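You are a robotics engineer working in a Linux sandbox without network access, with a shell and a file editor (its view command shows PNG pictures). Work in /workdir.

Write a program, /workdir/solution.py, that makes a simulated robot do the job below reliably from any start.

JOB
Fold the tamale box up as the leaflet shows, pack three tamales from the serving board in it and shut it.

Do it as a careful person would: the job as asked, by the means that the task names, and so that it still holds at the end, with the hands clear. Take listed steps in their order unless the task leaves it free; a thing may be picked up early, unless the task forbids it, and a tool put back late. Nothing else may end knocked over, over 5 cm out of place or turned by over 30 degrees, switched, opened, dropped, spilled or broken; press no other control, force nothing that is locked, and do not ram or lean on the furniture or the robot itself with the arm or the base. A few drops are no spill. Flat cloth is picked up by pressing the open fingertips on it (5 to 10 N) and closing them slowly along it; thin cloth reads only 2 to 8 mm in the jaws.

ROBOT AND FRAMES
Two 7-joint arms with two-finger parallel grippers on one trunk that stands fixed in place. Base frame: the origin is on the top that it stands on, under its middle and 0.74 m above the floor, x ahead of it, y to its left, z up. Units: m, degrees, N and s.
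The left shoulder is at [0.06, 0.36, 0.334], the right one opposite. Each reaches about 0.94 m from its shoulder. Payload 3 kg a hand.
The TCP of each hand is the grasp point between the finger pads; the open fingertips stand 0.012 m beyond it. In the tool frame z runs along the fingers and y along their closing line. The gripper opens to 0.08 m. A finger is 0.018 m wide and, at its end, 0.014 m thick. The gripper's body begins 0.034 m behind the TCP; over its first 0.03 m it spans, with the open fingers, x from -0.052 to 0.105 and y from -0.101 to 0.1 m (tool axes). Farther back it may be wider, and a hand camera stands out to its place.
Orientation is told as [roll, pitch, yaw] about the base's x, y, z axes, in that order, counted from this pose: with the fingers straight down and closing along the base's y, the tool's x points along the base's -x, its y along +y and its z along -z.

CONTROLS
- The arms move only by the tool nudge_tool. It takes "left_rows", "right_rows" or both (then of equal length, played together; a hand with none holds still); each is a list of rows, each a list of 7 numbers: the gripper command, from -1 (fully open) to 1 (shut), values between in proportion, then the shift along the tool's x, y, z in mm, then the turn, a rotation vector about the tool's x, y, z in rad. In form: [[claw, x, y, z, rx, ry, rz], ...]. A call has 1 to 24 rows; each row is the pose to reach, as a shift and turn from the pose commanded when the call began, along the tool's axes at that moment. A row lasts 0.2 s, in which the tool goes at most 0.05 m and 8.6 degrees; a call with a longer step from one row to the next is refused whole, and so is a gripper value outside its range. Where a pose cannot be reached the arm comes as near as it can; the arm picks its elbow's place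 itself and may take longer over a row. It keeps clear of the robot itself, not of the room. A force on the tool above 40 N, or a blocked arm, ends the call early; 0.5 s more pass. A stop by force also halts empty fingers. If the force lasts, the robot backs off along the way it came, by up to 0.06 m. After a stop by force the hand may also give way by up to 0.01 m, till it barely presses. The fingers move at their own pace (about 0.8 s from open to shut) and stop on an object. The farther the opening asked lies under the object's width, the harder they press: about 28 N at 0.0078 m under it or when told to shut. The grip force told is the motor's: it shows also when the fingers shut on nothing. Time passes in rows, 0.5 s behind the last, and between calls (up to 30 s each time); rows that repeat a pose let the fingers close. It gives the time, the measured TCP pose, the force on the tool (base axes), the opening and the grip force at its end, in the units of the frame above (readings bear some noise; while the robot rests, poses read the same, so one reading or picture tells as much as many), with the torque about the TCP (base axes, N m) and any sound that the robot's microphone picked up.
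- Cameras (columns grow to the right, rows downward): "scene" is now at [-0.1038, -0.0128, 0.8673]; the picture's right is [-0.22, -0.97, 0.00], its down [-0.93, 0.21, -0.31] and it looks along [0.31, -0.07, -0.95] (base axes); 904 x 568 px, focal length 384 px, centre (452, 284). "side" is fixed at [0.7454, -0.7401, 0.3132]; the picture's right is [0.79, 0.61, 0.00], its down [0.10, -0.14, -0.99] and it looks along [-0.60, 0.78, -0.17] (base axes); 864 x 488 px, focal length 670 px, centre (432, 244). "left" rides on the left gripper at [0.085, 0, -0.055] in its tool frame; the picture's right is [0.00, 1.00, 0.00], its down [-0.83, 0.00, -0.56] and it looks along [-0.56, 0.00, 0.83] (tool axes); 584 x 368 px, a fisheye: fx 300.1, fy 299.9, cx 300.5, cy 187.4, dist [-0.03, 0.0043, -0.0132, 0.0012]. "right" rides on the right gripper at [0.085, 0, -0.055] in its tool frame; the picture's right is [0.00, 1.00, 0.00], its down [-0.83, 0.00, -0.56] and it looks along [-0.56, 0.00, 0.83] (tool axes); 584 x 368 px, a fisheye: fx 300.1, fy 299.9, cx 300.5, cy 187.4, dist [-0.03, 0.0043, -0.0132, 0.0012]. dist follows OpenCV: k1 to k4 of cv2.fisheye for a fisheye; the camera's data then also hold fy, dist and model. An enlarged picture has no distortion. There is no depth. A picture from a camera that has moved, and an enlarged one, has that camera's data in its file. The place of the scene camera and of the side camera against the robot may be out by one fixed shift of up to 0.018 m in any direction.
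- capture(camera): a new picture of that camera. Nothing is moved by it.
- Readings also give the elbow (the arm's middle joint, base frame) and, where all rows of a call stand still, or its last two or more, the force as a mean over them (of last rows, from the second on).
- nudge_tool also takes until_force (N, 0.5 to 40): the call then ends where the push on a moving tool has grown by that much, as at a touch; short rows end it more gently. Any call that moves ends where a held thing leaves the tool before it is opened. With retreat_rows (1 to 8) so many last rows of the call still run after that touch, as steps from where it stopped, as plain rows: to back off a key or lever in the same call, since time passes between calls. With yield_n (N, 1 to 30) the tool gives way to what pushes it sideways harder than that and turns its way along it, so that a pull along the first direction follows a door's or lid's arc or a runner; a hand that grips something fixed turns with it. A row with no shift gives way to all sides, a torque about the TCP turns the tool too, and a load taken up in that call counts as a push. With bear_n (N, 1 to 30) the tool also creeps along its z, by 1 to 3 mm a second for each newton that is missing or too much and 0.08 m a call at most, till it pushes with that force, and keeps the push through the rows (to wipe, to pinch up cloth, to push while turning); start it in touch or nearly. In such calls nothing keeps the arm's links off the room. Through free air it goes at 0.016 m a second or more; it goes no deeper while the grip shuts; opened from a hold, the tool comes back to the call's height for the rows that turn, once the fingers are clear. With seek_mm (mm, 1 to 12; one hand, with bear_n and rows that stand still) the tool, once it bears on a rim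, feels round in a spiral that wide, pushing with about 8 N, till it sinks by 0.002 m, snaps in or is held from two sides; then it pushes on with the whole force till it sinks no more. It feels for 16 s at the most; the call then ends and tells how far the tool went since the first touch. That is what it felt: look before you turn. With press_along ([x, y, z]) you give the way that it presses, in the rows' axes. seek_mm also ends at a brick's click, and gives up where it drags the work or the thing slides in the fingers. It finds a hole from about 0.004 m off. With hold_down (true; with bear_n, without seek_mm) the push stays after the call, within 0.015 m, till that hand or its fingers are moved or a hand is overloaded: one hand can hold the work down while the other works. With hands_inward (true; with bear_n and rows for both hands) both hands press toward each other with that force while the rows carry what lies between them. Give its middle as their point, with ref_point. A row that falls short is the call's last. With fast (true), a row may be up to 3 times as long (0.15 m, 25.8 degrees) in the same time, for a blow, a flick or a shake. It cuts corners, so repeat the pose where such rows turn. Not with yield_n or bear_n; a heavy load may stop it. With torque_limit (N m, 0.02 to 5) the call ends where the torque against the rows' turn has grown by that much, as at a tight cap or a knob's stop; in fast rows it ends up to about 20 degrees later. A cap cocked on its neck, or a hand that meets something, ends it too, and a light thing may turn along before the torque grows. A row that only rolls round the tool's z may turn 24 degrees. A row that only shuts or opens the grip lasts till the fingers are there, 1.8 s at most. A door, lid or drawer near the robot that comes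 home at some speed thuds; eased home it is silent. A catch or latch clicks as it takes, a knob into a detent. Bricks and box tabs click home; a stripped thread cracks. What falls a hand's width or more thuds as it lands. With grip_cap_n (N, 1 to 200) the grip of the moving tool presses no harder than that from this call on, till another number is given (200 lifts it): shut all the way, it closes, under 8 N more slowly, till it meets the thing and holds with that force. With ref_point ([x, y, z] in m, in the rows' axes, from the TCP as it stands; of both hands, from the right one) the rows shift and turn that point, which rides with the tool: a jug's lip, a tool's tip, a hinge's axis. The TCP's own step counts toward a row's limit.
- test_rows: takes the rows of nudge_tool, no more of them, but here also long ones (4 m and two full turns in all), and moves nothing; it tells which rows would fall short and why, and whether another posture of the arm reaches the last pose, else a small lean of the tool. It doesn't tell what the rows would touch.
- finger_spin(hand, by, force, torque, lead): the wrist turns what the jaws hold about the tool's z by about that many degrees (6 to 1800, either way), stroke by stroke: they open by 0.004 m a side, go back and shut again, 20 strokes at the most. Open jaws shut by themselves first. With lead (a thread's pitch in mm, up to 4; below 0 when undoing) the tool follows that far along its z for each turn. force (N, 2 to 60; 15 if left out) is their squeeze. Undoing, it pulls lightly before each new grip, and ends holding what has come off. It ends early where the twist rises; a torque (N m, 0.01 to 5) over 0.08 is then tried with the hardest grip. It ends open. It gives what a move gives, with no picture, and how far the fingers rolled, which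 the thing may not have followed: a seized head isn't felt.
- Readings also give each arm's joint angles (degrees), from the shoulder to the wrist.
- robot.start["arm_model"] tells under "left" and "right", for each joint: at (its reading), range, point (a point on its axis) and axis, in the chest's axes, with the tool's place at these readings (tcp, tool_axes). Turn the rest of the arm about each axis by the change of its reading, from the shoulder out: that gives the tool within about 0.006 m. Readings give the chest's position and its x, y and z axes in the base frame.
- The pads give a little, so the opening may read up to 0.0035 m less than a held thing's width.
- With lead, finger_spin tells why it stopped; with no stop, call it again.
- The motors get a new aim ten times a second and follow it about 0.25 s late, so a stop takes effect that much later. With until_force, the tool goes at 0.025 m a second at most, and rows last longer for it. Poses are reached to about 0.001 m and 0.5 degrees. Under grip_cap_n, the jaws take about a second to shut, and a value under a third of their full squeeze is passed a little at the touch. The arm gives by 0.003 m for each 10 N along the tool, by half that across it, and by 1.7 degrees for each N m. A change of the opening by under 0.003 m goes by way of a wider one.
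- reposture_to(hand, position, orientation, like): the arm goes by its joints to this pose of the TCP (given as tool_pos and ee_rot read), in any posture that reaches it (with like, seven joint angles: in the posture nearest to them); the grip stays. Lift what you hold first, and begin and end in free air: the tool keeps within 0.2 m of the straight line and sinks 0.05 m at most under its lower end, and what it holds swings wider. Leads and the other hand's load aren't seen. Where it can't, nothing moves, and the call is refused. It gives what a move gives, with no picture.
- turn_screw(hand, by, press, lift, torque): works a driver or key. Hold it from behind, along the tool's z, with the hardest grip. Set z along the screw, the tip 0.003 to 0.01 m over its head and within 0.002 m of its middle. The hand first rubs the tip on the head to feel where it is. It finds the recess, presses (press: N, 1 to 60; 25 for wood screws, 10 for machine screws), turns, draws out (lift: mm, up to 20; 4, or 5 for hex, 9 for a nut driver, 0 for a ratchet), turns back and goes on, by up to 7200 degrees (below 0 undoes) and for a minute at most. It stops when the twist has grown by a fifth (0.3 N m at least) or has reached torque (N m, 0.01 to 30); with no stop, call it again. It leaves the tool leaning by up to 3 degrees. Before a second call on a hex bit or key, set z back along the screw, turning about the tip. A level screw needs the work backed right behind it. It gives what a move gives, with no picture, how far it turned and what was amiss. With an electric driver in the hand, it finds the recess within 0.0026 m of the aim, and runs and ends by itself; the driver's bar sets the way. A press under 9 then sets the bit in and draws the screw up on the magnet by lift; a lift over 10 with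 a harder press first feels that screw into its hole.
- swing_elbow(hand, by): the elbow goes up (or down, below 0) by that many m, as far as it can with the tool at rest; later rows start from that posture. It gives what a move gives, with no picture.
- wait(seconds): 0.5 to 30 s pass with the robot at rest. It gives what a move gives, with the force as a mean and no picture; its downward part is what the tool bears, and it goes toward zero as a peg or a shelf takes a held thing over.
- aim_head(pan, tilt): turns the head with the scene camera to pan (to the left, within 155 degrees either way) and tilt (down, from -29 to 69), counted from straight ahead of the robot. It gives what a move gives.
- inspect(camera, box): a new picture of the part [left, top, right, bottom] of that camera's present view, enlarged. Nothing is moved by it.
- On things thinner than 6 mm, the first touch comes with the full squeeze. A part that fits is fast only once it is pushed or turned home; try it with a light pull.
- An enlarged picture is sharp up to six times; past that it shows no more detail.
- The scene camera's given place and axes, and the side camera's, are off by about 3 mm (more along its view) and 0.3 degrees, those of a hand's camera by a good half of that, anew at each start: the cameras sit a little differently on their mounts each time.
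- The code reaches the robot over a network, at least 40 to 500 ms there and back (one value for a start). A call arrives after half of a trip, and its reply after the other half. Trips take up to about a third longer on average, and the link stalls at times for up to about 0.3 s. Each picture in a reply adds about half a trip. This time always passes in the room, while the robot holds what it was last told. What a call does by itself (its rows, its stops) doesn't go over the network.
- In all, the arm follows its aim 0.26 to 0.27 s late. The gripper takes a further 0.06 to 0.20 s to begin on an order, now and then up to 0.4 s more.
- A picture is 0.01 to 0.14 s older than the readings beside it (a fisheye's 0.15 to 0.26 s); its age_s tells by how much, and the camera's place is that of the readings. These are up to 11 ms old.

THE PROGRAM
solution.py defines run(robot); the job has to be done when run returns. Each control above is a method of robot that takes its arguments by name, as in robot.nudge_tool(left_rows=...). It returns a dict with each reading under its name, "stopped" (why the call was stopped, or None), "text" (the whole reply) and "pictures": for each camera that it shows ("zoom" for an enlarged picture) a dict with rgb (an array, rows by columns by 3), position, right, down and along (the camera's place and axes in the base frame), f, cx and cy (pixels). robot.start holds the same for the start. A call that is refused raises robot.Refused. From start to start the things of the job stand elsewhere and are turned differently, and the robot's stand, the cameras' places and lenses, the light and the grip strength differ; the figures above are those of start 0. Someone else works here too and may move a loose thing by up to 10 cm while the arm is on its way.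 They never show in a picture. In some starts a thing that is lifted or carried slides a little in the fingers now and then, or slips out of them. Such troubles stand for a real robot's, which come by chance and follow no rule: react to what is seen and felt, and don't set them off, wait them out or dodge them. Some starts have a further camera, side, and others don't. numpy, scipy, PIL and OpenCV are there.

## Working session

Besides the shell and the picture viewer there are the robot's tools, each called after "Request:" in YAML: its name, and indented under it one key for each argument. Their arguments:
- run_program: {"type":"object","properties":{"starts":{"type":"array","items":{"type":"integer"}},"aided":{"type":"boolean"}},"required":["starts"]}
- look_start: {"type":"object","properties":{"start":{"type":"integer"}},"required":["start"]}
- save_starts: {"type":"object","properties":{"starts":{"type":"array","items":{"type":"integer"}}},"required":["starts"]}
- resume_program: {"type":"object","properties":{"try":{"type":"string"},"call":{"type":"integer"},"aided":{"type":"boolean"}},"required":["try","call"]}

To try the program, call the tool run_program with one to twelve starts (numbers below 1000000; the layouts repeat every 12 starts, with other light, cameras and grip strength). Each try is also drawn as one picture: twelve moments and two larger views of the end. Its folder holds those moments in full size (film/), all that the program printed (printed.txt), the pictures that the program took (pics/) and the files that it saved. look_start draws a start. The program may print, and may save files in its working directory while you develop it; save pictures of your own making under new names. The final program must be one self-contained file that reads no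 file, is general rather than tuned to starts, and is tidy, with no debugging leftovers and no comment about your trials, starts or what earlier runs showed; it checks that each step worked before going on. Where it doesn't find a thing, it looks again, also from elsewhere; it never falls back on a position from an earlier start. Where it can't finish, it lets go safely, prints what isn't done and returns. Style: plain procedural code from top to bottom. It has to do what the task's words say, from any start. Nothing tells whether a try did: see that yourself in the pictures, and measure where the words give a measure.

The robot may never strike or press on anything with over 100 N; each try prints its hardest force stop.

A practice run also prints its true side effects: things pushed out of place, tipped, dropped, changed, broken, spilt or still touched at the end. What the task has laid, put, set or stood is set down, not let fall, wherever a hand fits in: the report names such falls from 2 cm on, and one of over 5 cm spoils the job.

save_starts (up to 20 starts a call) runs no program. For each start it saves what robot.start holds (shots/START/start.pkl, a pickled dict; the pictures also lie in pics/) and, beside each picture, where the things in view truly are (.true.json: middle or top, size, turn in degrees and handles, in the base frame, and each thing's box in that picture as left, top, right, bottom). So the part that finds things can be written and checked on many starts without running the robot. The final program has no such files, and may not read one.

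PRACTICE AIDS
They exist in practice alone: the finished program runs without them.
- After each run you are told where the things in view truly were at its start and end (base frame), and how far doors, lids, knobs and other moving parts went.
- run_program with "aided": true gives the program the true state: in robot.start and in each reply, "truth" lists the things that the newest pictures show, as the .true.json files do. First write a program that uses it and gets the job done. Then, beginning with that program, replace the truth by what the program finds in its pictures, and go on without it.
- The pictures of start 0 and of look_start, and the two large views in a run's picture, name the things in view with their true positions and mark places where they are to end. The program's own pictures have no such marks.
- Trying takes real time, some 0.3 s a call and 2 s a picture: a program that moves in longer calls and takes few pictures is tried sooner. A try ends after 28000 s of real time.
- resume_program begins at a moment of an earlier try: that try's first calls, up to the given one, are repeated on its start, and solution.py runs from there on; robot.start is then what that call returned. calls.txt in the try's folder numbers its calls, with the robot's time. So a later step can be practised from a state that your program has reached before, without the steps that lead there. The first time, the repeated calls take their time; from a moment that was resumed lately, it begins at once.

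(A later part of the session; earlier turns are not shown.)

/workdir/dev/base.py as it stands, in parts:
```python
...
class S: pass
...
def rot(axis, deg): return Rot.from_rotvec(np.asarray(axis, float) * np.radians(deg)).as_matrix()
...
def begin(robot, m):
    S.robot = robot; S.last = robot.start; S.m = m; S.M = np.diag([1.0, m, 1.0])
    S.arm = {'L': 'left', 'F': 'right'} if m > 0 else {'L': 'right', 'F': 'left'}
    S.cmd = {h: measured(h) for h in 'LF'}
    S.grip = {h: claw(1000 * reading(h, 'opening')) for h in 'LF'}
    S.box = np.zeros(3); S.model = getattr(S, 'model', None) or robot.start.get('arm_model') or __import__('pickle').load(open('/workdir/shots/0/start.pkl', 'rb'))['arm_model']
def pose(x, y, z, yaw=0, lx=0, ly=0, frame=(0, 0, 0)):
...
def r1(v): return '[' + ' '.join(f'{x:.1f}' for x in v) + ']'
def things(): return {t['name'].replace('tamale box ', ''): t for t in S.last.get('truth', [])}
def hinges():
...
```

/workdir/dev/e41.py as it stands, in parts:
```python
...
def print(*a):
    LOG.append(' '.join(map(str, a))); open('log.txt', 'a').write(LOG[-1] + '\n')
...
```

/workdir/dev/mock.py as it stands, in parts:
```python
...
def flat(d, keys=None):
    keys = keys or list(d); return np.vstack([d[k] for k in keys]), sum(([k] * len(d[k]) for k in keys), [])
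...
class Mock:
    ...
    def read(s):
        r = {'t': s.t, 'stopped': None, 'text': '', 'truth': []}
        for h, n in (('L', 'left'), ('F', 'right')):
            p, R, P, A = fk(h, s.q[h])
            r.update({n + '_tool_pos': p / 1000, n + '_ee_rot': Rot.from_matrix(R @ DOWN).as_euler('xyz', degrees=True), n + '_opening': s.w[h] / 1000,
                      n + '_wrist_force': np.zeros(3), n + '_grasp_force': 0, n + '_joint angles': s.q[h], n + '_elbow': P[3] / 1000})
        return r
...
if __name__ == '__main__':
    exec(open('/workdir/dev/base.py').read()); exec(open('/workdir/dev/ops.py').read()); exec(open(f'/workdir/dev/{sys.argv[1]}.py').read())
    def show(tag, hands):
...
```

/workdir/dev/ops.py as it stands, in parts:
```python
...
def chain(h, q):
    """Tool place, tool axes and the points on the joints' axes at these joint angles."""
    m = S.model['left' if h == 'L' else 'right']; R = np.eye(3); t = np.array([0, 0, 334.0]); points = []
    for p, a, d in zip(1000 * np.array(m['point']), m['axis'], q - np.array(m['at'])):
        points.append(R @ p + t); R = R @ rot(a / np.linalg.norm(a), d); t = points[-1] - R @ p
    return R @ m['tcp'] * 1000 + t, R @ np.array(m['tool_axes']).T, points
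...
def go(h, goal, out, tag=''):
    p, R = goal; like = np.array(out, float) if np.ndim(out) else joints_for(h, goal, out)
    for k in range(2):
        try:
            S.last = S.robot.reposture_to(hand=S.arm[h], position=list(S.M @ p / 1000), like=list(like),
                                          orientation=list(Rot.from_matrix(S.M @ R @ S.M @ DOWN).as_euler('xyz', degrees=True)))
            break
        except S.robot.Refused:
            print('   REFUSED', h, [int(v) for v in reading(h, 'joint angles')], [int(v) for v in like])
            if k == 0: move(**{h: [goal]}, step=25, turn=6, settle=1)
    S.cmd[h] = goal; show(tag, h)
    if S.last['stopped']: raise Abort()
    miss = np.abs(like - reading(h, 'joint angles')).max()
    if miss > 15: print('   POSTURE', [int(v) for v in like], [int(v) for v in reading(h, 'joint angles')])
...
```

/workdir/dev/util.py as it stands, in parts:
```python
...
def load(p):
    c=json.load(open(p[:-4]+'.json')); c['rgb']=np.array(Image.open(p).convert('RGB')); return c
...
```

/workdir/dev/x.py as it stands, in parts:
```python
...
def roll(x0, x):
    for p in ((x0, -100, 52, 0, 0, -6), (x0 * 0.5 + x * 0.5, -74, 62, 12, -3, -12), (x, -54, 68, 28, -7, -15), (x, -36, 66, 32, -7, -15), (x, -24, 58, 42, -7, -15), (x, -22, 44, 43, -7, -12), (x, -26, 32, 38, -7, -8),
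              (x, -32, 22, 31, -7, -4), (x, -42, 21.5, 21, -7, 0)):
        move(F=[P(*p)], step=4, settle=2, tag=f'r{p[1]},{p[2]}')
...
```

View /tmp/m.png

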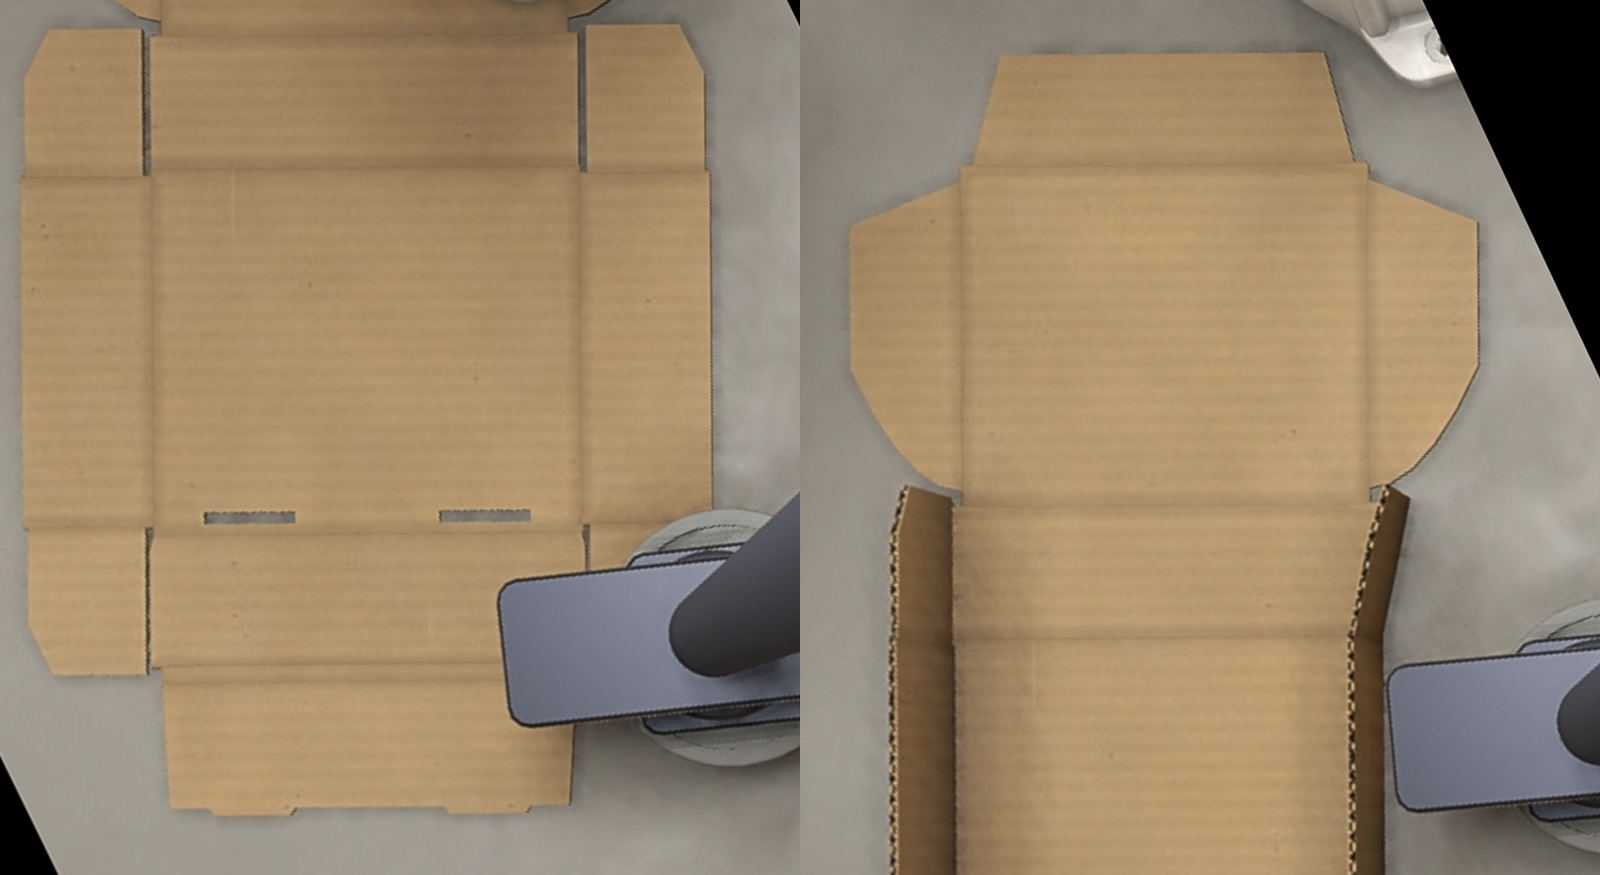

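```bash
mkdir -p /workdir/v && cd /workdir/v && cat > vis.py <<'E'
# ---------------------------------------------------------------- the box's model
def both_sides(points): return points + [(-x, y) for x, y in points[::-1]]
def flipped(points, sx, sy=1): return [(sx * x, sy * y) for x, y in points]
SIDE = [(86.5, -70.7), (139.3, -70.7), (139.3, 70.7), (86.5, 70.7)]
EAR = [(89.2, 70.7), (137.3, 70.7), (137.3, 110.5), (127.5, 129.5), (89.2, 129.5)]
WING = [(82, 134), (90, 136.5), (99, 142), (109, 153.5), (117, 166), (126, 183), (126, 242), (82, 259)]
PANELS = {
    'floor': (None, None, both_sides([(86.5, -74), (86.5, 74)])),
    'far': ('floor', (86.5, 0), SIDE), 'near': ('floor', (-86.5, 0), flipped(SIDE, -1)),
    'far front ear': ('far', (0, -70.7), flipped(EAR, 1, -1)), 'near front ear': ('near', (0, -70.7), flipped(EAR, -1, -1)),
    'far back ear': ('far', (0, 70.7), EAR), 'near back ear': ('near', (0, 70.7), flipped(EAR, -1)),
    'front': ('floor', (0, -74), both_sides([(86.5, -127.1), (86.5, -74)])),
    'rim': ('front', (0, -127.1), both_sides([(82.5, -133.9), (82.5, -127.1)])),
    'inner': ('rim', (0, -133.9), both_sides([(80.3, -183.5), (82, -133.9)])),
    'back': ('floor', (0, 74), both_sides([(86.5, 74), (86.5, 127)])),
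    'lid': ('back', (0, 127), both_sides([(82, 127), (82, 265.2)])),
    'far wing': ('lid', (82, 0), WING), 'near wing': ('lid', (-82, 0), flipped(WING, -1)),
    'flap': ('lid', (0, 265.2), both_sides([(76.5, 265.2), (65.5, 310)]))}
POSE = ('x', 'y', 'yaw', 'up', 'pitch', 'roll')
def unit(v): return v / np.maximum(np.linalg.norm(v, axis=-1, keepdims=True), 1e-9)
def dot(a, b): return np.sum(a * b, axis=-1)
def cut_model():
    """Each panel's bounding planes, and points along the borders of its faces: place, edge's normal, face's normal, panel, is cut."""
    planes = np.tile([0, 0, 1.0, -3], (len(PANELS), 10, 1)); planes[:, 1] = 0, 0, -1, 0; marks = []
    for k, (parent, hinge, outline) in enumerate(PANELS.values()):
        corners = np.c_[outline, np.zeros(len(outline))]
        for j, (a, b) in enumerate(zip(corners, np.roll(corners, 1, 0))):
            n = unit(np.cross(b - a, Z)); n *= np.sign(n @ (a - corners.mean(0))); planes[k, j + 2] = *n, -n @ a
            count = max(1, int(np.linalg.norm(b - a) / 5))
            for p in a + np.outer((np.arange(count) + 0.5) / count, b - a):
                marks += [(*p[:2], z, *n, 0, 0, z / 1.5 - 1, k, 0) for z in (0, 3)]
    marks = np.array(marks); beyond = np.c_[marks[:, :2] + 0.8 * marks[:, 3:5], np.full(len(marks), 1.5), np.ones(len(marks))]
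    return planes, marks[:, :3], marks[:, 3:6], marks[:, 6:9], marks[:, 9].astype(int), ((planes @ beyond.T).max(1) > 0).all(0)
PLANES, MARKS, EDGE_NORMALS, FACE_NORMALS, OWNER, IS_CUT = cut_model()
def frames(box):
    """Rotation and shift of each panel, from the flat blank's coordinates."""
    out = {}
    for name, (parent, hinge, _) in PANELS.items():
        if parent is None: out[name] = rot(Z, box['yaw']) @ rot(X, box['pitch']) @ rot(Y, box['roll']), np.array([box['x'], box['y'], box['up']]); continue
        R, t = out[parent]; pivot = np.array([*hinge, 1.5]); turn = rot(unit(np.cross(pivot, Z)), box[name])
        out[name] = R @ turn, t + R @ (pivot - turn @ pivot)
    return [np.array(v) for v in zip(*out.values())]
def placed(box):
    R, t = frames(box); return np.einsum('nij,nj->ni', R[OWNER], MARKS) + t[OWNER]
def first_hit(box, eye, points):
    """Where each ray from the eye first meets the card: 1 at its point, inf for never."""
    R, t = frames(box); normals = np.einsum('kij,kpj->kpi', R, PLANES[..., :3])
    height = (dot(normals, (eye - t)[:, None]) + PLANES[..., 3])[..., None]; rate = normals @ (points - eye).T
    cross = -height / np.where(np.abs(rate) < 1e-9, 1e-9, rate)
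    enter, leave = np.where(rate < 0, cross, 0).max(1), np.where(rate >= 0, cross, np.inf).min(1)
    return np.where(enter < leave, enter, np.inf).min(0)
# ---------------------------------------------------------------- pictures
MAST = [((22, 0, 0), (22, 0, 25), 52), ((20, 0, 20), (10, 0, 700), 24), ((15, 0, 135), (72, 0, 135), 31)]
def body(camera):
    """Capsules round the parts of the robot that can hide something from a camera."""
    parts = list(MAST)
    for h in 'LF':
        joints = chain(h, np.array(reading(h, 'joint angles')))[2]; p, R = measured(h); w = 500 * reading(h, 'opening')
        parts += [(joints[1] * [1, 1, 0] - [30, 0, 0], joints[1], 95), (joints[1], joints[3], 85)]
        parts += [(p + R @ [0, s * (w + 7), 5], p + R @ [0, s * (w + 20), -35], 17) for s in (-1, 1)]
        if h != camera:
            parts += [(joints[3], joints[5], 85), (joints[5], p - 170 * R[:, 2], 62), (p - 130 * R[:, 2], p - 170 * R[:, 2], 55),
                      (p + R @ [0, -75, -70], p + R @ [0, 75, -70], 44), (p + R @ [-35, 0, -65], p + R @ [85, 0, -65], 28)]
    return parts
def hidden(view, points):
    eye = view['eye']; far = np.linalg.norm(points - eye, axis=-1); ray = (points - eye) / far[..., None]; out = np.zeros(far.shape, bool)
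    for a, b, radius in view['body']:
        a, b = a - eye, np.subtract(b, a); along = ray @ b
        s = np.clip(((ray @ a) * along - a @ b) / np.maximum(b @ b - along ** 2, 1e-6), 0, 1); near = a + s[..., None] * b
        out |= np.linalg.norm(near - np.clip(dot(near, ray), 0, far)[..., None] * ray, axis=-1) < radius
    return out
def aim(view):
    """Sets a view's eye and axes from its camera's data and that camera's correction."""
    fix = S.mounts[view['camera']]; B = view['mount']; data = view['data']
    view['eye'] = 1000 * S.M @ data['position'] + B @ fix[:3]
    view['axes'] = rot(B @ fix[3:], 1) @ S.M @ np.array([data['right'], data['down'], data['along']]).T
def make_view(camera, data):
    r, g, b = np.log(cv2.GaussianBlur(data['rgb'].astype(np.float32), (0, 0), 0.7) + 6).transpose(2, 0, 1)
    tint = 1.5 * g - b - 0.5 * r
    view = dict(camera=camera, data=data, mount=np.eye(3) if camera == 'S' else measured(camera)[1], body=body(camera), light=g, red=r - g,
                tint=tint - np.percentile(tint[g > np.log(40)], 20))
    aim(view); return view
def pixels(view, points):
    d = (points - view['eye']) @ view['axes']; data = view['data']
    if data.get('model') == 'fisheye':
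        off = np.hypot(d[..., 0], d[..., 1]) + 1e-9; angle = np.arctan2(off, d[..., 2])
        scale = np.where(angle < 1.05, angle * np.polyval([*data['dist'][::-1], 1], angle ** 2), 1e3) / off
    else: scale = 1 / np.maximum(d[..., 2], 1e-3)
    return d[..., :2] * scale[..., None] * [data['f'], data.get('fy', data['f'])] + [data['cx'] - 0.5, data['cy'] - 0.5]
def sample(view, layer, points):
    """A layer's values at a 2-D array of points; nan outside the picture."""
    uv = np.clip(pixels(view, points), -9, 9999).astype(np.float32)
    return cv2.remap(view[layer], uv[..., 0], uv[..., 1], cv2.INTER_LINEAR, borderValue=np.nan)
# ---------------------------------------------------------------- fitting the model to pictures
def outline(view, box, margin):
    """The marks on the box's silhouette, their places and the way out of it."""
    R, _ = frames(box); eye = view['eye']; points = placed(box); ray = unit(points - eye)
    edge, face = (np.einsum('nij,nj->ni', R[OWNER], v) for v in (EDGE_NORMALS, FACE_NORMALS))
    out = unit(np.cross(np.cross(edge, face), ray)); out *= np.sign(dot(out, edge + face))[:, None]
    keep = np.flatnonzero(dot(edge, ray) * dot(face, ray) < 0)
    for gap in (0.6, margin): keep = keep[np.isinf(first_hit(box, eye, points[keep] + gap * out[keep]))] if len(keep) else keep
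    keep = keep[~hidden(view, points[keep])]
    return keep, points[keep], out[keep]
def edge_offsets(view, points, out, span):
    """How far out from each point the card's tint ends, and how clearly (0 to 1; nan outside the picture)."""
    pixel = np.linalg.norm(points - view['eye'], axis=1, keepdims=True) / view['data']['f']
    step = np.maximum(0.5 * pixel, span / 16); ticks = np.arange(-22, 23)
    side = np.cross(out, unit(points - view['eye']))
    tint = np.mean([sample(view, 'tint', (points + s * side)[:, None] + (step * ticks)[..., None] * out[:, None]) for s in (-1.5, 0, 1.5)], axis=0)
    seen = np.isfinite(tint).all(1); tint = np.clip(np.nan_to_num(tint), 0, 0.6)
    drop = sum(w * (tint[:, 5 - k:40 - k] - tint[:, 5 + k:40 + k]) for k, w in enumerate((0.3, 0.3, 0.2, 0.12, 0.08), 1))
    best = np.argmax((drop * np.exp(-0.5 * (step * ticks[5:-5] / span) ** 2))[:, 1:-1], axis=1) + 1; rows = np.arange(len(best))
    a, b, c = (drop[rows, best + k] for k in (-1, 0, 1))
    offset = step[:, 0] * (best - 17 + np.clip(0.5 * (a - c) / np.minimum(a - 2 * b + c, -1e-6), -1, 1))
    return offset, np.where(seen, np.clip((b - 0.07) / 0.08, 0, 1), np.nan), pixel[:, 0]
def fit(views, box, spread, spans=(8, 5, 3, 2, 2), calibrate=False):
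    """Fits the values named in spread (how far each may be off). Returns the box, the share and the count of edge points that agree."""
    names = list(spread); cameras = sorted({v['camera'] for v in views}) if calibrate else []; guess, box = box, dict(box)
    loose = np.array([*spread.values(), *(v for c in cameras for v in ([10, 10, 10, .3, .3, .3] if c == 'S' else [1.5, 1.5, 1.5, .2, .2, .2]))], float)
    for span in spans:
        base = placed(box); rates = np.stack([(placed({**box, k: box[k] + 0.1}) - base) / 0.1 for k in names], axis=2); rows = []; S.dbg = []
        for view in views:
            keep, points, out = outline(view, box, span + 1)
            if not len(keep): continue
            offset, clear, pixel = edge_offsets(view, points, out, span); slopes = [np.einsum('ni,nik->nk', out, rates[keep])]
            for c in cameras: slopes.append(-np.c_[out @ view['mount'], np.radians(np.cross(points - view['eye'], out)) @ view['mount']] * (c == view['camera']))
            rows.append(np.c_[offset, clear, np.hypot(0.4, 0.4 * pixel), np.hstack(slopes)][np.isfinite(clear)]); S.dbg.append((view, keep, points, out, offset, clear))
        rows = np.vstack(rows + [np.zeros((0, 3 + len(loose)))]); offset, clear, noise, slopes = *rows[:, :3].T, rows[:, 3:]
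        moved = np.array([*(box[k] - guess[k] for k in names), *(v for c in cameras for v in S.mounts[c])]); change = np.zeros(len(loose))
        for _ in range(6):
            weight = 0.2 * clear / noise ** 2 / (1 + ((offset - slopes @ change) / (noise + span / 2.5)) ** 2) ** 2
            firm = slopes.T * weight @ slopes + np.diag(loose ** -2.0)
            change = np.linalg.solve(firm, slopes.T @ (weight * offset) - moved / loose ** 2)
        for k, v in zip(names, change): box[k] += v
        for c, v in zip(cameras, change[len(names):].reshape(-1, 6)): S.mounts[c] = S.mounts[c] + v
        for view in views: aim(view)
    agree = (np.abs(offset - slopes @ change) < 1 + noise) & (clear > 0.5)
    return box, agree.sum() / max(len(agree), 1), dict(zip(names, np.sqrt(np.diag(np.linalg.inv(firm)))))
def table_grid(x, y, reach, cell, z=0):
    ticks = np.arange(-reach, reach + 1, cell, dtype=float)
    return np.stack(np.broadcast_arrays(x + ticks[None], y + ticks[:, None], z), axis=2)
def search(view, box, reach, turn):
    """The box shifted and turned to where its silhouette best covers the card-coloured part of a view from above."""
    cell, half = 4, 340; grid = table_grid(box['x'], box['y'], half + reach, cell); eye = view['eye']
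    card = np.nan_to_num(np.clip((sample(view, 'tint', grid) - 0.22) / 0.08, -0.4, 1)) * ~hidden(view, grid); found = []
    for yaw in box['yaw'] + np.arange(-turn, turn + 1, 3):
        points = placed({**box, 'yaw': yaw}); flat = (eye + (points - eye) * (eye[2] / (eye[2] - points[:, 2:])))[:, :2]
        shape = np.zeros((2 * half // cell + 1,) * 2, np.float32); flat = np.int32(16 * (flat - [box['x'], box['y']] + half) / cell)
        for k in range(len(PANELS)): cv2.fillConvexPoly(shape, cv2.convexHull(flat[OWNER == k]), 1, shift=4)
        shape = cv2.erode(shape, np.ones((2, 2))); shape = 2.5 * shape - 1.5 * cv2.dilate(shape, np.ones((11, 11)))
        _, score, _, (u, v) = cv2.minMaxLoc(cv2.matchTemplate(card.astype(np.float32), shape, cv2.TM_CCORR))
        found.append((score, box['x'] + cell * u - reach, box['y'] + cell * v - reach, yaw))
    return {**box, **dict(zip(POSE, max(found)[1:]))}
E
cat > t.py <<'E'
import pickle,sys,glob,numpy as np,cv2,time
src=''.join(open('/workdir/'+f).read() for f in ('dev/base.py','dev/ops.py','v/vis.py'))
exec(src)
S.model=pickle.load(open('/workdir/shots/0/start.pkl','rb'))['arm_model']
def loadrun(run): return pickle.load(open(f'/workdir/runs/{run}/looks.pkl','rb'))
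def setlook(l):
    global measured,reading
    S.m=l['m']; S.M=np.diag([1.,S.m,1])
    measured=lambda h:l['tool'][h]
    reading=lambda h,k:l['q'][h] if k=='joint angles' else l['w'][h]/1000
def views_of(l,cams='SLF'):
    setlook(l); return [make_view(c,{**p,'rgb':cv2.imdecode(p['rgb'],1)}) for c,p in l['pics'].items() if c in cams]
def truth_of(l,prev=None):
    b=dict(prev or {k:0. for k in (*POSE,*PANELS)}); m=l['m']; near,far=('left','right') if m>0 else ('right','left')
    for t in l['truth']:
        n=t['name']
        if n=='tamale box': b.update(x=1000*t['centre'][0],y=1000*m*t['centre'][1],yaw=((t['yaw'] if m>0 else 180-t['yaw'])+180)%360-180,up=max(0,1000*t['centre'][2]-2),tilt=t['tilt'])
        elif 'now' in t:
            k=n[11:].replace(near,'near').replace(far,'far').replace(' side','').replace('wall top','rim').replace(' wall','').replace('lid ',''); b[k]=t['now']
    return b
def draw(view,w=900,caps=True):
    im=np.ascontiguousarray(view['data']['rgb'][...,::-1]); k=w/im.shape[1]
    if caps:
        h,ww=im.shape[:2]; d=view['data']; u,v=np.meshgrid((np.arange(ww)-d['cx'])/d['f'],(np.arange(h)-d['cy'])/d['f']); r=np.hypot(u,v)+1e-9
        ray=np.stack([u/r*np.sin(r),v/r*np.sin(r),np.cos(r)],2) if d.get('model') else np.stack([u,v,u*0+1],2)
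        ray=unit(ray[::4,::4]@view['axes'].T); hid=cv2.resize(hidden(view,view['eye']+ray*np.where(ray[...,2:]<-.05,view['eye'][2]/-np.minimum(ray[...,2:],-.05),2000)).astype(np.uint8),(ww,h))>0
        im[hid]=im[hid]*0.7+np.array([76,0,0])
    im=cv2.resize(im,None,fx=k,fy=k,interpolation=cv2.INTER_AREA)
    for v,keep,points,out,offset,clear in S.dbg:
        if v is view:
            for p,o,c in zip((pixels(v,points)+.5)*k-.5,offset,clear):
                if np.isfinite(c): cv2.circle(im,tuple(np.int32(p*16)),24,(0,255,0) if abs(o)<1.5 and c>.5 else (0,0,255),-1,cv2.LINE_AA,4)
    return im
def montage(ims,n):
    h=max(i.shape[0] for i in ims); ims=[np.pad(i,((0,h-i.shape[0]),(0,0),(0,0))) for i in ims]
    while len(ims)%n: ims.append(ims[0]*0)
    cv2.imwrite('/tmp/m.png',np.vstack([np.hstack(ims[i:i+n]) for i in range(0,len(ims),n)]))
def calib(L):
    S.mounts={c:np.zeros(6) for c in 'SLF'}
    vs=[v for l in L[:4] for v in views_of(l)]; T=truth_of(L[0],truth_of(L[2])); flat={k:0. for k in (*POSE,*PANELS)}
    b=search(vs[0],{**flat,'x':200,'y':100},160,45)
    b,q,_=fit(vs[:1],b,dict(x=20,y=20,yaw=5))
    bh,q2,_=fit(vs[1:],b,dict(x=30,y=30,yaw=5),spans=(25,18,12,8,5,3))
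    S.mounts['S'][:2]+=[bh['x']-b['x'],bh['y']-b['y']]; aim(vs[0])
    b,q3,sd=fit(vs,bh,dict(x=20,y=20,yaw=5),spans=(6,4,3,2,2,2),calibrate=True)
    return vs,b,T,(q,q2,q3),sd
E
cat > t1.py <<'E'
exec(open('/workdir/v/t.py').read())
for run in sorted(glob.glob('/workdir/runs/082*')):
    L=loadrun(run.split('/')[-1]); t0=time.time(); vs,b,T,q,sd=calib(L)
    print(run[-2:],r1([b[k]-T[k] for k in POSE[:3]]),np.round(q,2),r1(sd.values()),*[c+str(S.mounts[c].round(1)) for c in 'SLF'],round(time.time()-t0,1))
montage([draw(v,640) for v in vs],3)
E
export OMP_NUM_THREADS=1; python3 t1.py
```

```text
12 [193.2 -46.0 -30.7] [0. 0. 0.] [2.7 4.0 0.7] S[0. 0. 0. 0. 0. 0.] L[-0.   0.1  0.  -0.  -0.  -0. ] F[-0.1  0.   0.  -0.  -0.  -0. ] 1.9
13 [234.5 -111.5 -39.6] [0. 0. 0.] [10.3 5.4 3.0] S[0. 0. 0. 0. 0. 0.] L[-0.5 -0.2 -0.1  0.  -0.1 -0. ] F[ 0.5 -0.   0.1 -0.   0.1  0. ] 1.6
14 [228.9 -78.9 -51.4] [0. 0. 0.] [6.1 3.2 1.7] S[0. 0. 0. 0. 0. 0.] L[ 0. -0.  0.  0.  0.  0.] F[ 0.1  0.   0.  -0.   0.   0. ] 1.6
15 [144.0 -81.6 -51.0] [0.   0.01 0.01] [7.4 4.0 2.4] S[0. 0. 0. 0. 0. 0.] L[ 0.8  0.4  0.1 -0.1  0.1  0. ] F[-0.8  0.4 -0.1 -0.  -0.1 -0.1] 1.6
16 [182.0 -94.2 -49.1] [0.03 0.01 0.01] [8.8 4.7 2.5] S[-0.9  6.1  0.5  0.1  0.   0.1] L[ 0.  0. -0. -0. -0.  0.] F[ 0.1  0.1  0.  -0.   0.  -0. ] 1.5
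17 [167.5 -101.4 -39.6] [0. 0. 0.] [10.4 5.9 3.1] S[ 1.2  0.2  0.7  0.  -0.  -0. ] L[ 0.  -0.1 -0.   0.   0.   0. ] F[ 0.  0.  0. -0.  0. -0.] 1.5
18 [165.3 -103.5 -37.8] [0.04 0.   0.01] [10.5 5.5 3.1] S[ 7.2 -3.7  2.9 -0.  -0.1 -0.1] L[-0.2 -0.1 -0.   0.  -0.  -0. ] F[-0. -0. -0.  0. -0.  0.] 1.6
20 [180.4 -99.3 -37.2] [0. 0. 0.] [10.2 5.5 3.2] S[-3.2 -0.4 -1.6 -0.   0.1  0. ] L[ 0.1  0.2  0.  -0.   0.  -0. ] F[ 0.   0.1  0.  -0.   0.  -0. ] 1.5
21 [198.6 -203.0 -58.2] [0.12 0.01 0.02] [1.7 2.1 0.2] S[-7.9  5.9 -3.1  0.1  0.1  0.1] L[-0.2  0.   0.  -0.  -0.   0. ] F[ 0.3  0.4  0.2 -0.   0.1 -0. ] 1.5
22 [160.5 -26.5 -44.2] [0.   0.01 0.01] [3.7 2.9 1.1] S[ 0.  0.  0.  0. -0.  0.] L[ 0.   0.1  0.  -0.   0.   0. ] F[-0.2  0.  -0.  -0.  -0.  -0. ] 1.4
23 [-138.7 -237.9 39.1] [0.   0.03 0.03] [1.2 1.5 0.4] S[0. 0. 0. 0. 0. 0.] L[ 0.2  0.1  0.1 -0.   0.  -0. ] F[ 0.1  0.4 -0.  -0.   0.  -0. ] 1.5
31 [235.3 -23.0 -41.7] [0.   0.02 0.02] [8.6 4.0 2.4] S[-5.8  7.9  0.2  0.1  0.1  0.1] L[ 0.6  0.7  0.4 -0.1  0.1  0. ] F[-0.5  0.1 -0.1 -0.  -0.1 -0. ] 1.4
```

View /tmp/m.png

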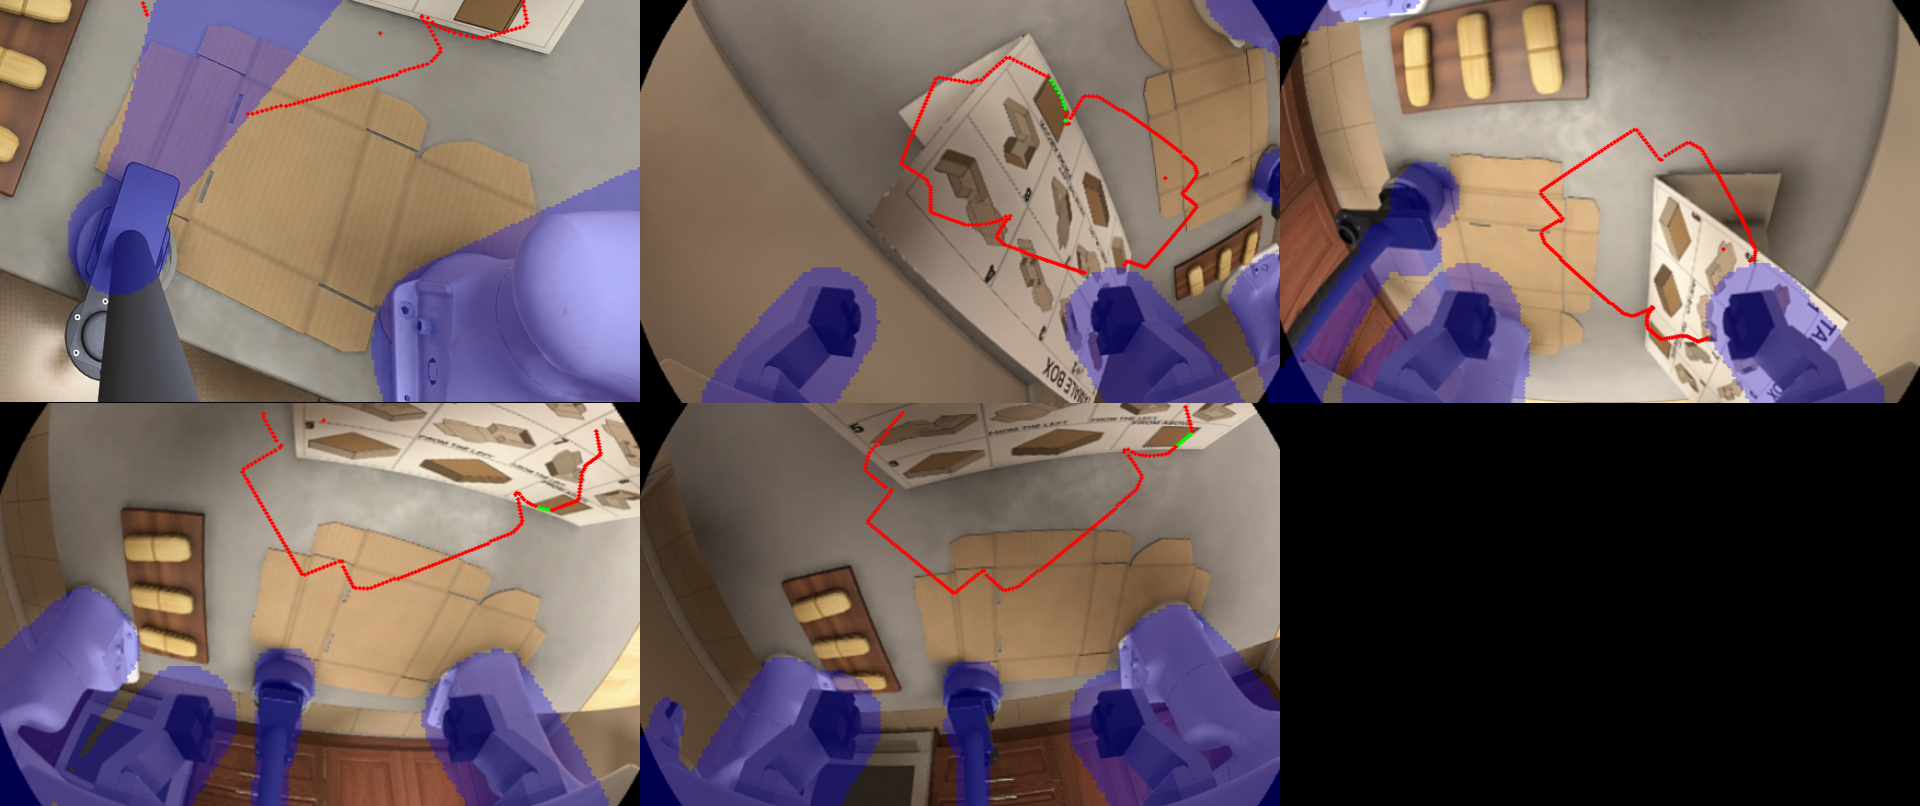

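```bash
cd /workdir/v && cat > t2.py <<'E'
exec(open('/workdir/v/t.py').read())
for run in sorted(glob.glob('/workdir/runs/082*'))[::1]:
    L=loadrun(run.split('/')[-1]); S.mounts={c:np.zeros(6) for c in 'SLF'}; T=truth_of(L[0],truth_of(L[2])); s=run[-2:]
    tam=[1000*np.array(t['centre'])*[1,L[0]['m'],1] for t in L[2]['truth'] if t['name']=='tamale']; tam=max(tam,key=lambda p:p[0])
    for v in views_of(L[0],'S')+views_of(L[2],'F'):
        d=v['data']['rgb'].astype(np.float32); r,g,b=np.log(d+6).transpose(2,0,1); v['a']=r-g; v['b']=g-b; v['t']=1.5*g-b-.5*r
        s+=f" {v['camera']} p20={np.percentile(v['t'][g>3.7],20):.2f}"
        for n,p in (('card',[T['x'],T['y'],3]),('tab',[280,-100,0]),('tam',tam+[0,20,10]),('brd',tam+[-41,0,-10])):
            G=table_grid(p[0],p[1],5,1,p[2]); s+=f" {n}=%d,%d,%d"%tuple(100*np.nan_to_num(np.nanmean(sample(v,k,G))) for k in 'abt')
    print(s)
E
python3 t2.py 2>/dev/null; python3 - <<'E'
import pickle,glob
for s in range(12):
    d=pickle.load(open(f'/workdir/shots/{s}/start.pkl','rb')); print(s,d['pictures']['scene']['position'],d['head pan, tilt'],d['pictures']['scene']['rgb'].shape,d['pictures']['scene']['f'],d['pictures']['left']['rgb'].shape,d['pictures']['left'].get('model'),d['pictures']['left']['f'],d['left_tool_pos'],d['right_tool_pos'])
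E
```

```text
12 S p20=0.05 card=24,34,22 tab=9,10,5 tam=24,44,31 brd=39,29,10 F p20=0.04 card=18,28,18 tab=7,9,5 tam=21,49,39 brd=42,37,15
13 S p20=-0.01 card=20,27,17 tab=5,3,0 tam=14,32,25 brd=0,0,0 F p20=0.02 card=18,25,16 tab=5,4,2 tam=14,35,28 brd=40,29,9
14 S p20=0.04 card=28,37,22 tab=12,13,6 tam=22,45,34 brd=0,0,0 F p20=0.07 card=22,34,23 tab=9,12,7 tam=17,43,34 brd=42,36,15
15 S p20=0.07 card=22,36,25 tab=6,11,8 tam=15,40,32 brd=39,34,14 F p20=0.10 card=20,35,24 tab=6,14,10 tam=15,44,36 brd=40,39,18
16 S p20=0.07 card=24,35,23 tab=10,12,7 tam=24,43,31 brd=41,35,14 F p20=0.07 card=15,29,21 tab=3,9,8 tam=11,39,34 brd=37,35,17
17 S p20=0.04 card=21,31,20 tab=6,7,4 tam=26,40,26 brd=0,0,0 F p20=0.05 card=20,30,20 tab=8,9,5 tam=14,39,32 brd=43,36,14
18 S p20=0.01 card=18,27,17 tab=3,3,2 tam=16,39,31 brd=0,0,0 F p20=0.04 card=19,27,17 tab=6,6,3 tam=15,37,29 brd=40,34,14
20 S p20=0.03 card=21,30,20 tab=5,6,3 tam=14,35,27 brd=34,23,6 F p20=0.02 card=20,28,18 tab=6,5,2 tam=14,35,27 brd=38,29,9
21 S p20=0.06 card=22,34,23 tab=7,10,6 tam=0,0,0 brd=0,0,0 F p20=0.07 card=14,31,24 tab=8,10,6 tam=0,35,35 brd=42,35,14
22 S p20=0.09 card=24,39,26 tab=9,14,10 tam=23,52,40 brd=38,32,13 F p20=0.09 card=26,38,24 tab=15,17,9 tam=29,60,45 brd=47,45,21
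23 S p20=-0.01 card=19,26,16 tab=4,2,0 tam=0,0,0 brd=0,0,0 F p20=0.02 card=19,27,17 tab=8,7,3 tam=22,49,38 brd=42,35,14
31 S p20=0.04 card=18,32,23 tab=3,7,5 tam=14,38,31 brd=31,24,8 F p20=0.05 card=20,30,20 tab=5,9,6 tam=16,39,31 brd=40,34,14
0 [-0.1038 -0.0128  0.8673] [-12.9, 71.7] (568, 904, 3) 383.8 (368, 584, 3) fisheye 300.1 [0.6037, 0.0638, 0.28] [0.505, -0.3838, 0.2646]
1 [-0.0996  0.0124  0.8699] [11.6, 69.2] (568, 904, 3) 378.3 (368, 584, 3) fisheye 300.1 [0.5261, 0.4318, 0.2859] [0.5156, -0.0681, 0.2827]
2 [-0.1027  0.0056  0.8672] [5.6, 71.8] (568, 904, 3) 346.8 (368, 584, 3) fisheye 300.1 [0.4256, 0.5197, 0.3423] [0.5875, 0.002, 0.3255]
3 [-9.850e-02  8.000e-04  8.698e-01] [0.8, 69.3] (568, 904, 3) 351.9 (368, 584, 3) fisheye 300.1 [0.5877, 0.3535, 0.3215] [0.6401, -0.0521, 0.2798]
4 [-0.0958 -0.0052  0.8717] [-4.6, 67.5] (568, 904, 3) 424.5 (368, 584, 3) fisheye 300.1 [0.43, 0.4796, 0.2353] [0.5286, -0.004, 0.3262]
5 [-0.099   0.0206  0.8718] [18.7, 67.5] (568, 904, 3) 367.2 (368, 584, 3) fisheye 300.1 [0.57, 0.3709, 0.2987] [0.5807, -0.1672, 0.2896]
6 [-0.0898 -0.0108  0.8769] [-8.7, 63.2] (568, 904, 3) 410.3 (368, 584, 3) fisheye 300.1 [0.5159, 0.2876, 0.252] [0.5111, -0.0841, 0.3295]
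7 [-0.0993 -0.0095  0.8697] [-8.9, 69.4] (568, 904, 3) 352.5 (368, 584, 3) fisheye 300.1 [0.4747, 0.3129, 0.2738] [0.5752, -0.0719, 0.3039]
8 [-0.0855  0.0193  0.8822] [14.5, 59.1] (568, 904, 3) 409.2 (368, 584, 3) fisheye 300.1 [0.5054, 0.4647, 0.2568] [0.664, -0.1227, 0.2979]
9 [-0.0956  0.0148  0.873 ] [13.0, 66.4] (568, 904, 3) 408.5 (368, 584, 3) fisheye 300.1 [0.6033, 0.2966, 0.2796] [0.5997, -0.218, 0.3182]
10 [-0.1031  0.0095  0.8673] [9.4, 71.7] (568, 904, 3) 404.5 (368, 584, 3) fisheye 300.1 [0.6311, 0.147, 0.25] [0.4577, -0.392, 0.3394]
11 [-0.1003 -0.0056  0.8687] [-5.4, 70.3] (568, 904, 3) 457.0 (368, 584, 3) fisheye 300.1 [0.54, 0.2022, 0.3233] [0.5934, -0.2628, 0.3114]
```

```bash
cd /workdir/v && python3 - <<'E'
s=open('vis.py').read()
a=s.index("    r, g, b = np.log(cv2.Gauss"); b=s.index("    aim(view); return view")
s=s[:a]+'''    r, g, b = np.log(cv2.GaussianBlur(data['rgb'].astype(np.float32), (0, 0), 0.7) + 4).transpose(2, 0, 1)
    warm, red = r - b, r + b - 2 * g; lit = g > np.log(35)
    grey = lit & (np.abs(warm - np.percentile(warm[lit], 25)) < 0.04)
    warm, red = warm - np.median(warm[grey]), cv2.GaussianBlur(red, (0, 0), 1) - np.median(red[grey])
    view = dict(camera=camera, data=data, mount=np.eye(3) if camera == 'S' else measured(camera)[1], body=body(camera), light=g, red=red,
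                tint=np.clip((warm - 8 * np.maximum(red - 0.01, 0)) / 0.39, 0, 1.3))
'''+s[b:]
s=s.replace("tint = np.clip(np.nan_to_num(tint), 0, 0.6)","tint = np.nan_to_num(tint)").replace("(b - 0.07) / 0.08","(b - 0.18) / 0.2").replace("(sample(view, 'tint', grid) - 0.22) / 0.08","(sample(view, 'tint', grid) - 0.55) / 0.2")
s=s.replace("((20, 0, 20), (10, 0, 700), 24), ((15, 0, 135), (72, 0, 135), 31)","((15, 0, 20), (15, 0, 140), 25), ((10, 0, 140), (-115, 0, 720), 24), ((5, 0, 140), (62, 0, 140), 31)")
open('vis.py','w').write(s)
E
cat > t2.py <<'E'
exec(open('/workdir/v/t.py').read())
L=loadrun('082_start31'); S.mounts={c:np.zeros(6) for c in 'SLF'}; ims=[]
for i,c in ((2,'F'),(11,'F'),(12,'F'),(13,'F'),(15,'L'),(23,'L'),(21,'S'),(29,'S'),(30,'S')):
    v=views_of(L[i],c)[0]; im=np.stack([v['tint']*190]*2+[np.clip(128+v['red']*500,0,255)],2).astype(np.uint8); ims.append(cv2.resize(im,(560,370),interpolation=cv2.INTER_AREA))
montage(ims,3)
E
python3 t2.py; cp /tmp/m.png /tmp/m2.png; python3 t1.py
```

```text
12 [1.0 0.1 0.1] [0.83 0.52 0.77] [0.3 0.3 0.1] S[ 9.6  6.9  2.7  0.2 -0.3 -0. ] L[-0.9 -0.1  3.6  0.   0.2  0.1] F[-1.  -0.6  3.4  0.3  0.1 -0.1] 1.7
13 [0.3 -0.4 0.1] [0.86 0.79 0.95] [0.2 0.3 0.1] S[-0.8  7.5 -0.8 -0.1 -0.2 -0. ] L[-0.2 -0.7  2.1  0.   0.1 -0.1] F[-1.3 -1.   2.7 -0.2  0.1 -0.1] 2.0
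14 [-0.6 -1.1 -0.1] [0.78 0.83 0.94] [0.2 0.2 0.1] S[-12.4   0.5  -8.2   0.2  -0.2  -0. ] L[ 0.3 -2.2  1.7  0.  -0.1  0. ] F[-2.  -0.4  0.6  0.1 -0.  -0.2] 1.7
15 [0.7 -1.0 -0.0] [0.59 0.72 0.95] [0.2 0.2 0.1] S[-5.6 10.6 10.5  0.4  0.1  0.1] L[ 2.7 -1.1  1.5  0.1  0.2 -0.1] F[-0.2 -1.  -0.4  0.1 -0.1 -0.3] 1.7
16 [1.2 0.1 -0.5] [0.85 0.75 0.93] [0.2 0.2 0.1] S[15.1  9.8 -0.3  0.1 -0.1  0.2] L[-0.8 -0.9  1.8  0.   0.  -0.1] F[-1.5 -2.7 -0.5 -0.   0.1  0.1] 1.7
17 [-0.4 -0.3 -0.4] [0.92 0.78 0.93] [0.2 0.2 0.1] S[ 8.7 -5.   0.8 -0.2 -0.3 -0.2] L[-0.3 -0.7  1.4 -0.2  0.   0.2] F[-0.1 -1.1  1.2 -0.2 -0.2  0.1] 1.6
18 [-0.4 -2.3 -0.3] [0.74 0.8  0.95] [0.2 0.2 0.1] S[  2.6 -15.1  -5.9  -0.1  -0.   -0. ] L[-0.7 -2.   0.4 -0.2 -0.   0.3] F[-0.6 -0.3  3.4 -0.3 -0.1  0.1] 1.9
20 [-0.7 -0.1 0.1] [0.8  0.53 0.93] [0.2 0.2 0.1] S[-7.6 -5.4  5.5  0.1  0.1  0.1] L[ 1.6 -1.9  1.   0.1  0.   0.2] F[-5.2  0.2  5.  -0.1 -0.1  0. ] 1.6
21 [0.6 -0.7 -0.3] [0.81 0.81 0.89] [0.2 0.2 0.1] S[ 0.2 -5.  -2.9  0.   0.1 -0.3] L[-0.6 -1.3  0.8 -0.  -0.   0. ] F[-0.7  0.4  0.5 -0.   0.2 -0.1] 1.7
22 [1.3 -1.6 0.2] [0.86 0.63 0.83] [0.2 0.2 0.1] S[11.4 -8.8  4.9 -0.  -0.   0.4] L[-0.5  1.6 -0.2 -0.1 -0.1 -0. ] F[-1.3 -2.3  1.5  0.1  0.1 -0.2] 1.6
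23 [-0.0 -2.0 -0.3] [0.57 0.57 0.8 ] [0.2 0.2 0.1] S[ 11.1  -3.6 -10.9  -0.   -0.3   0.3] L[-0.2 -0.1  0.5 -0.   0.  -0.2] F[-0.7 -0.3 -0.4 -0.2 -0.2 -0.2] 1.6
31 [-0.7 -1.3 -0.6] [0.64 0.64 0.95] [0.2 0.2 0.1] S[-16.6  -6.2   5.4   0.1  -0.1   0. ] L[-2.  -0.3  2.8 -0.2  0.  -0.1] F[-0.   0.3  2.  -0.1  0.1 -0. ] 1.7
```

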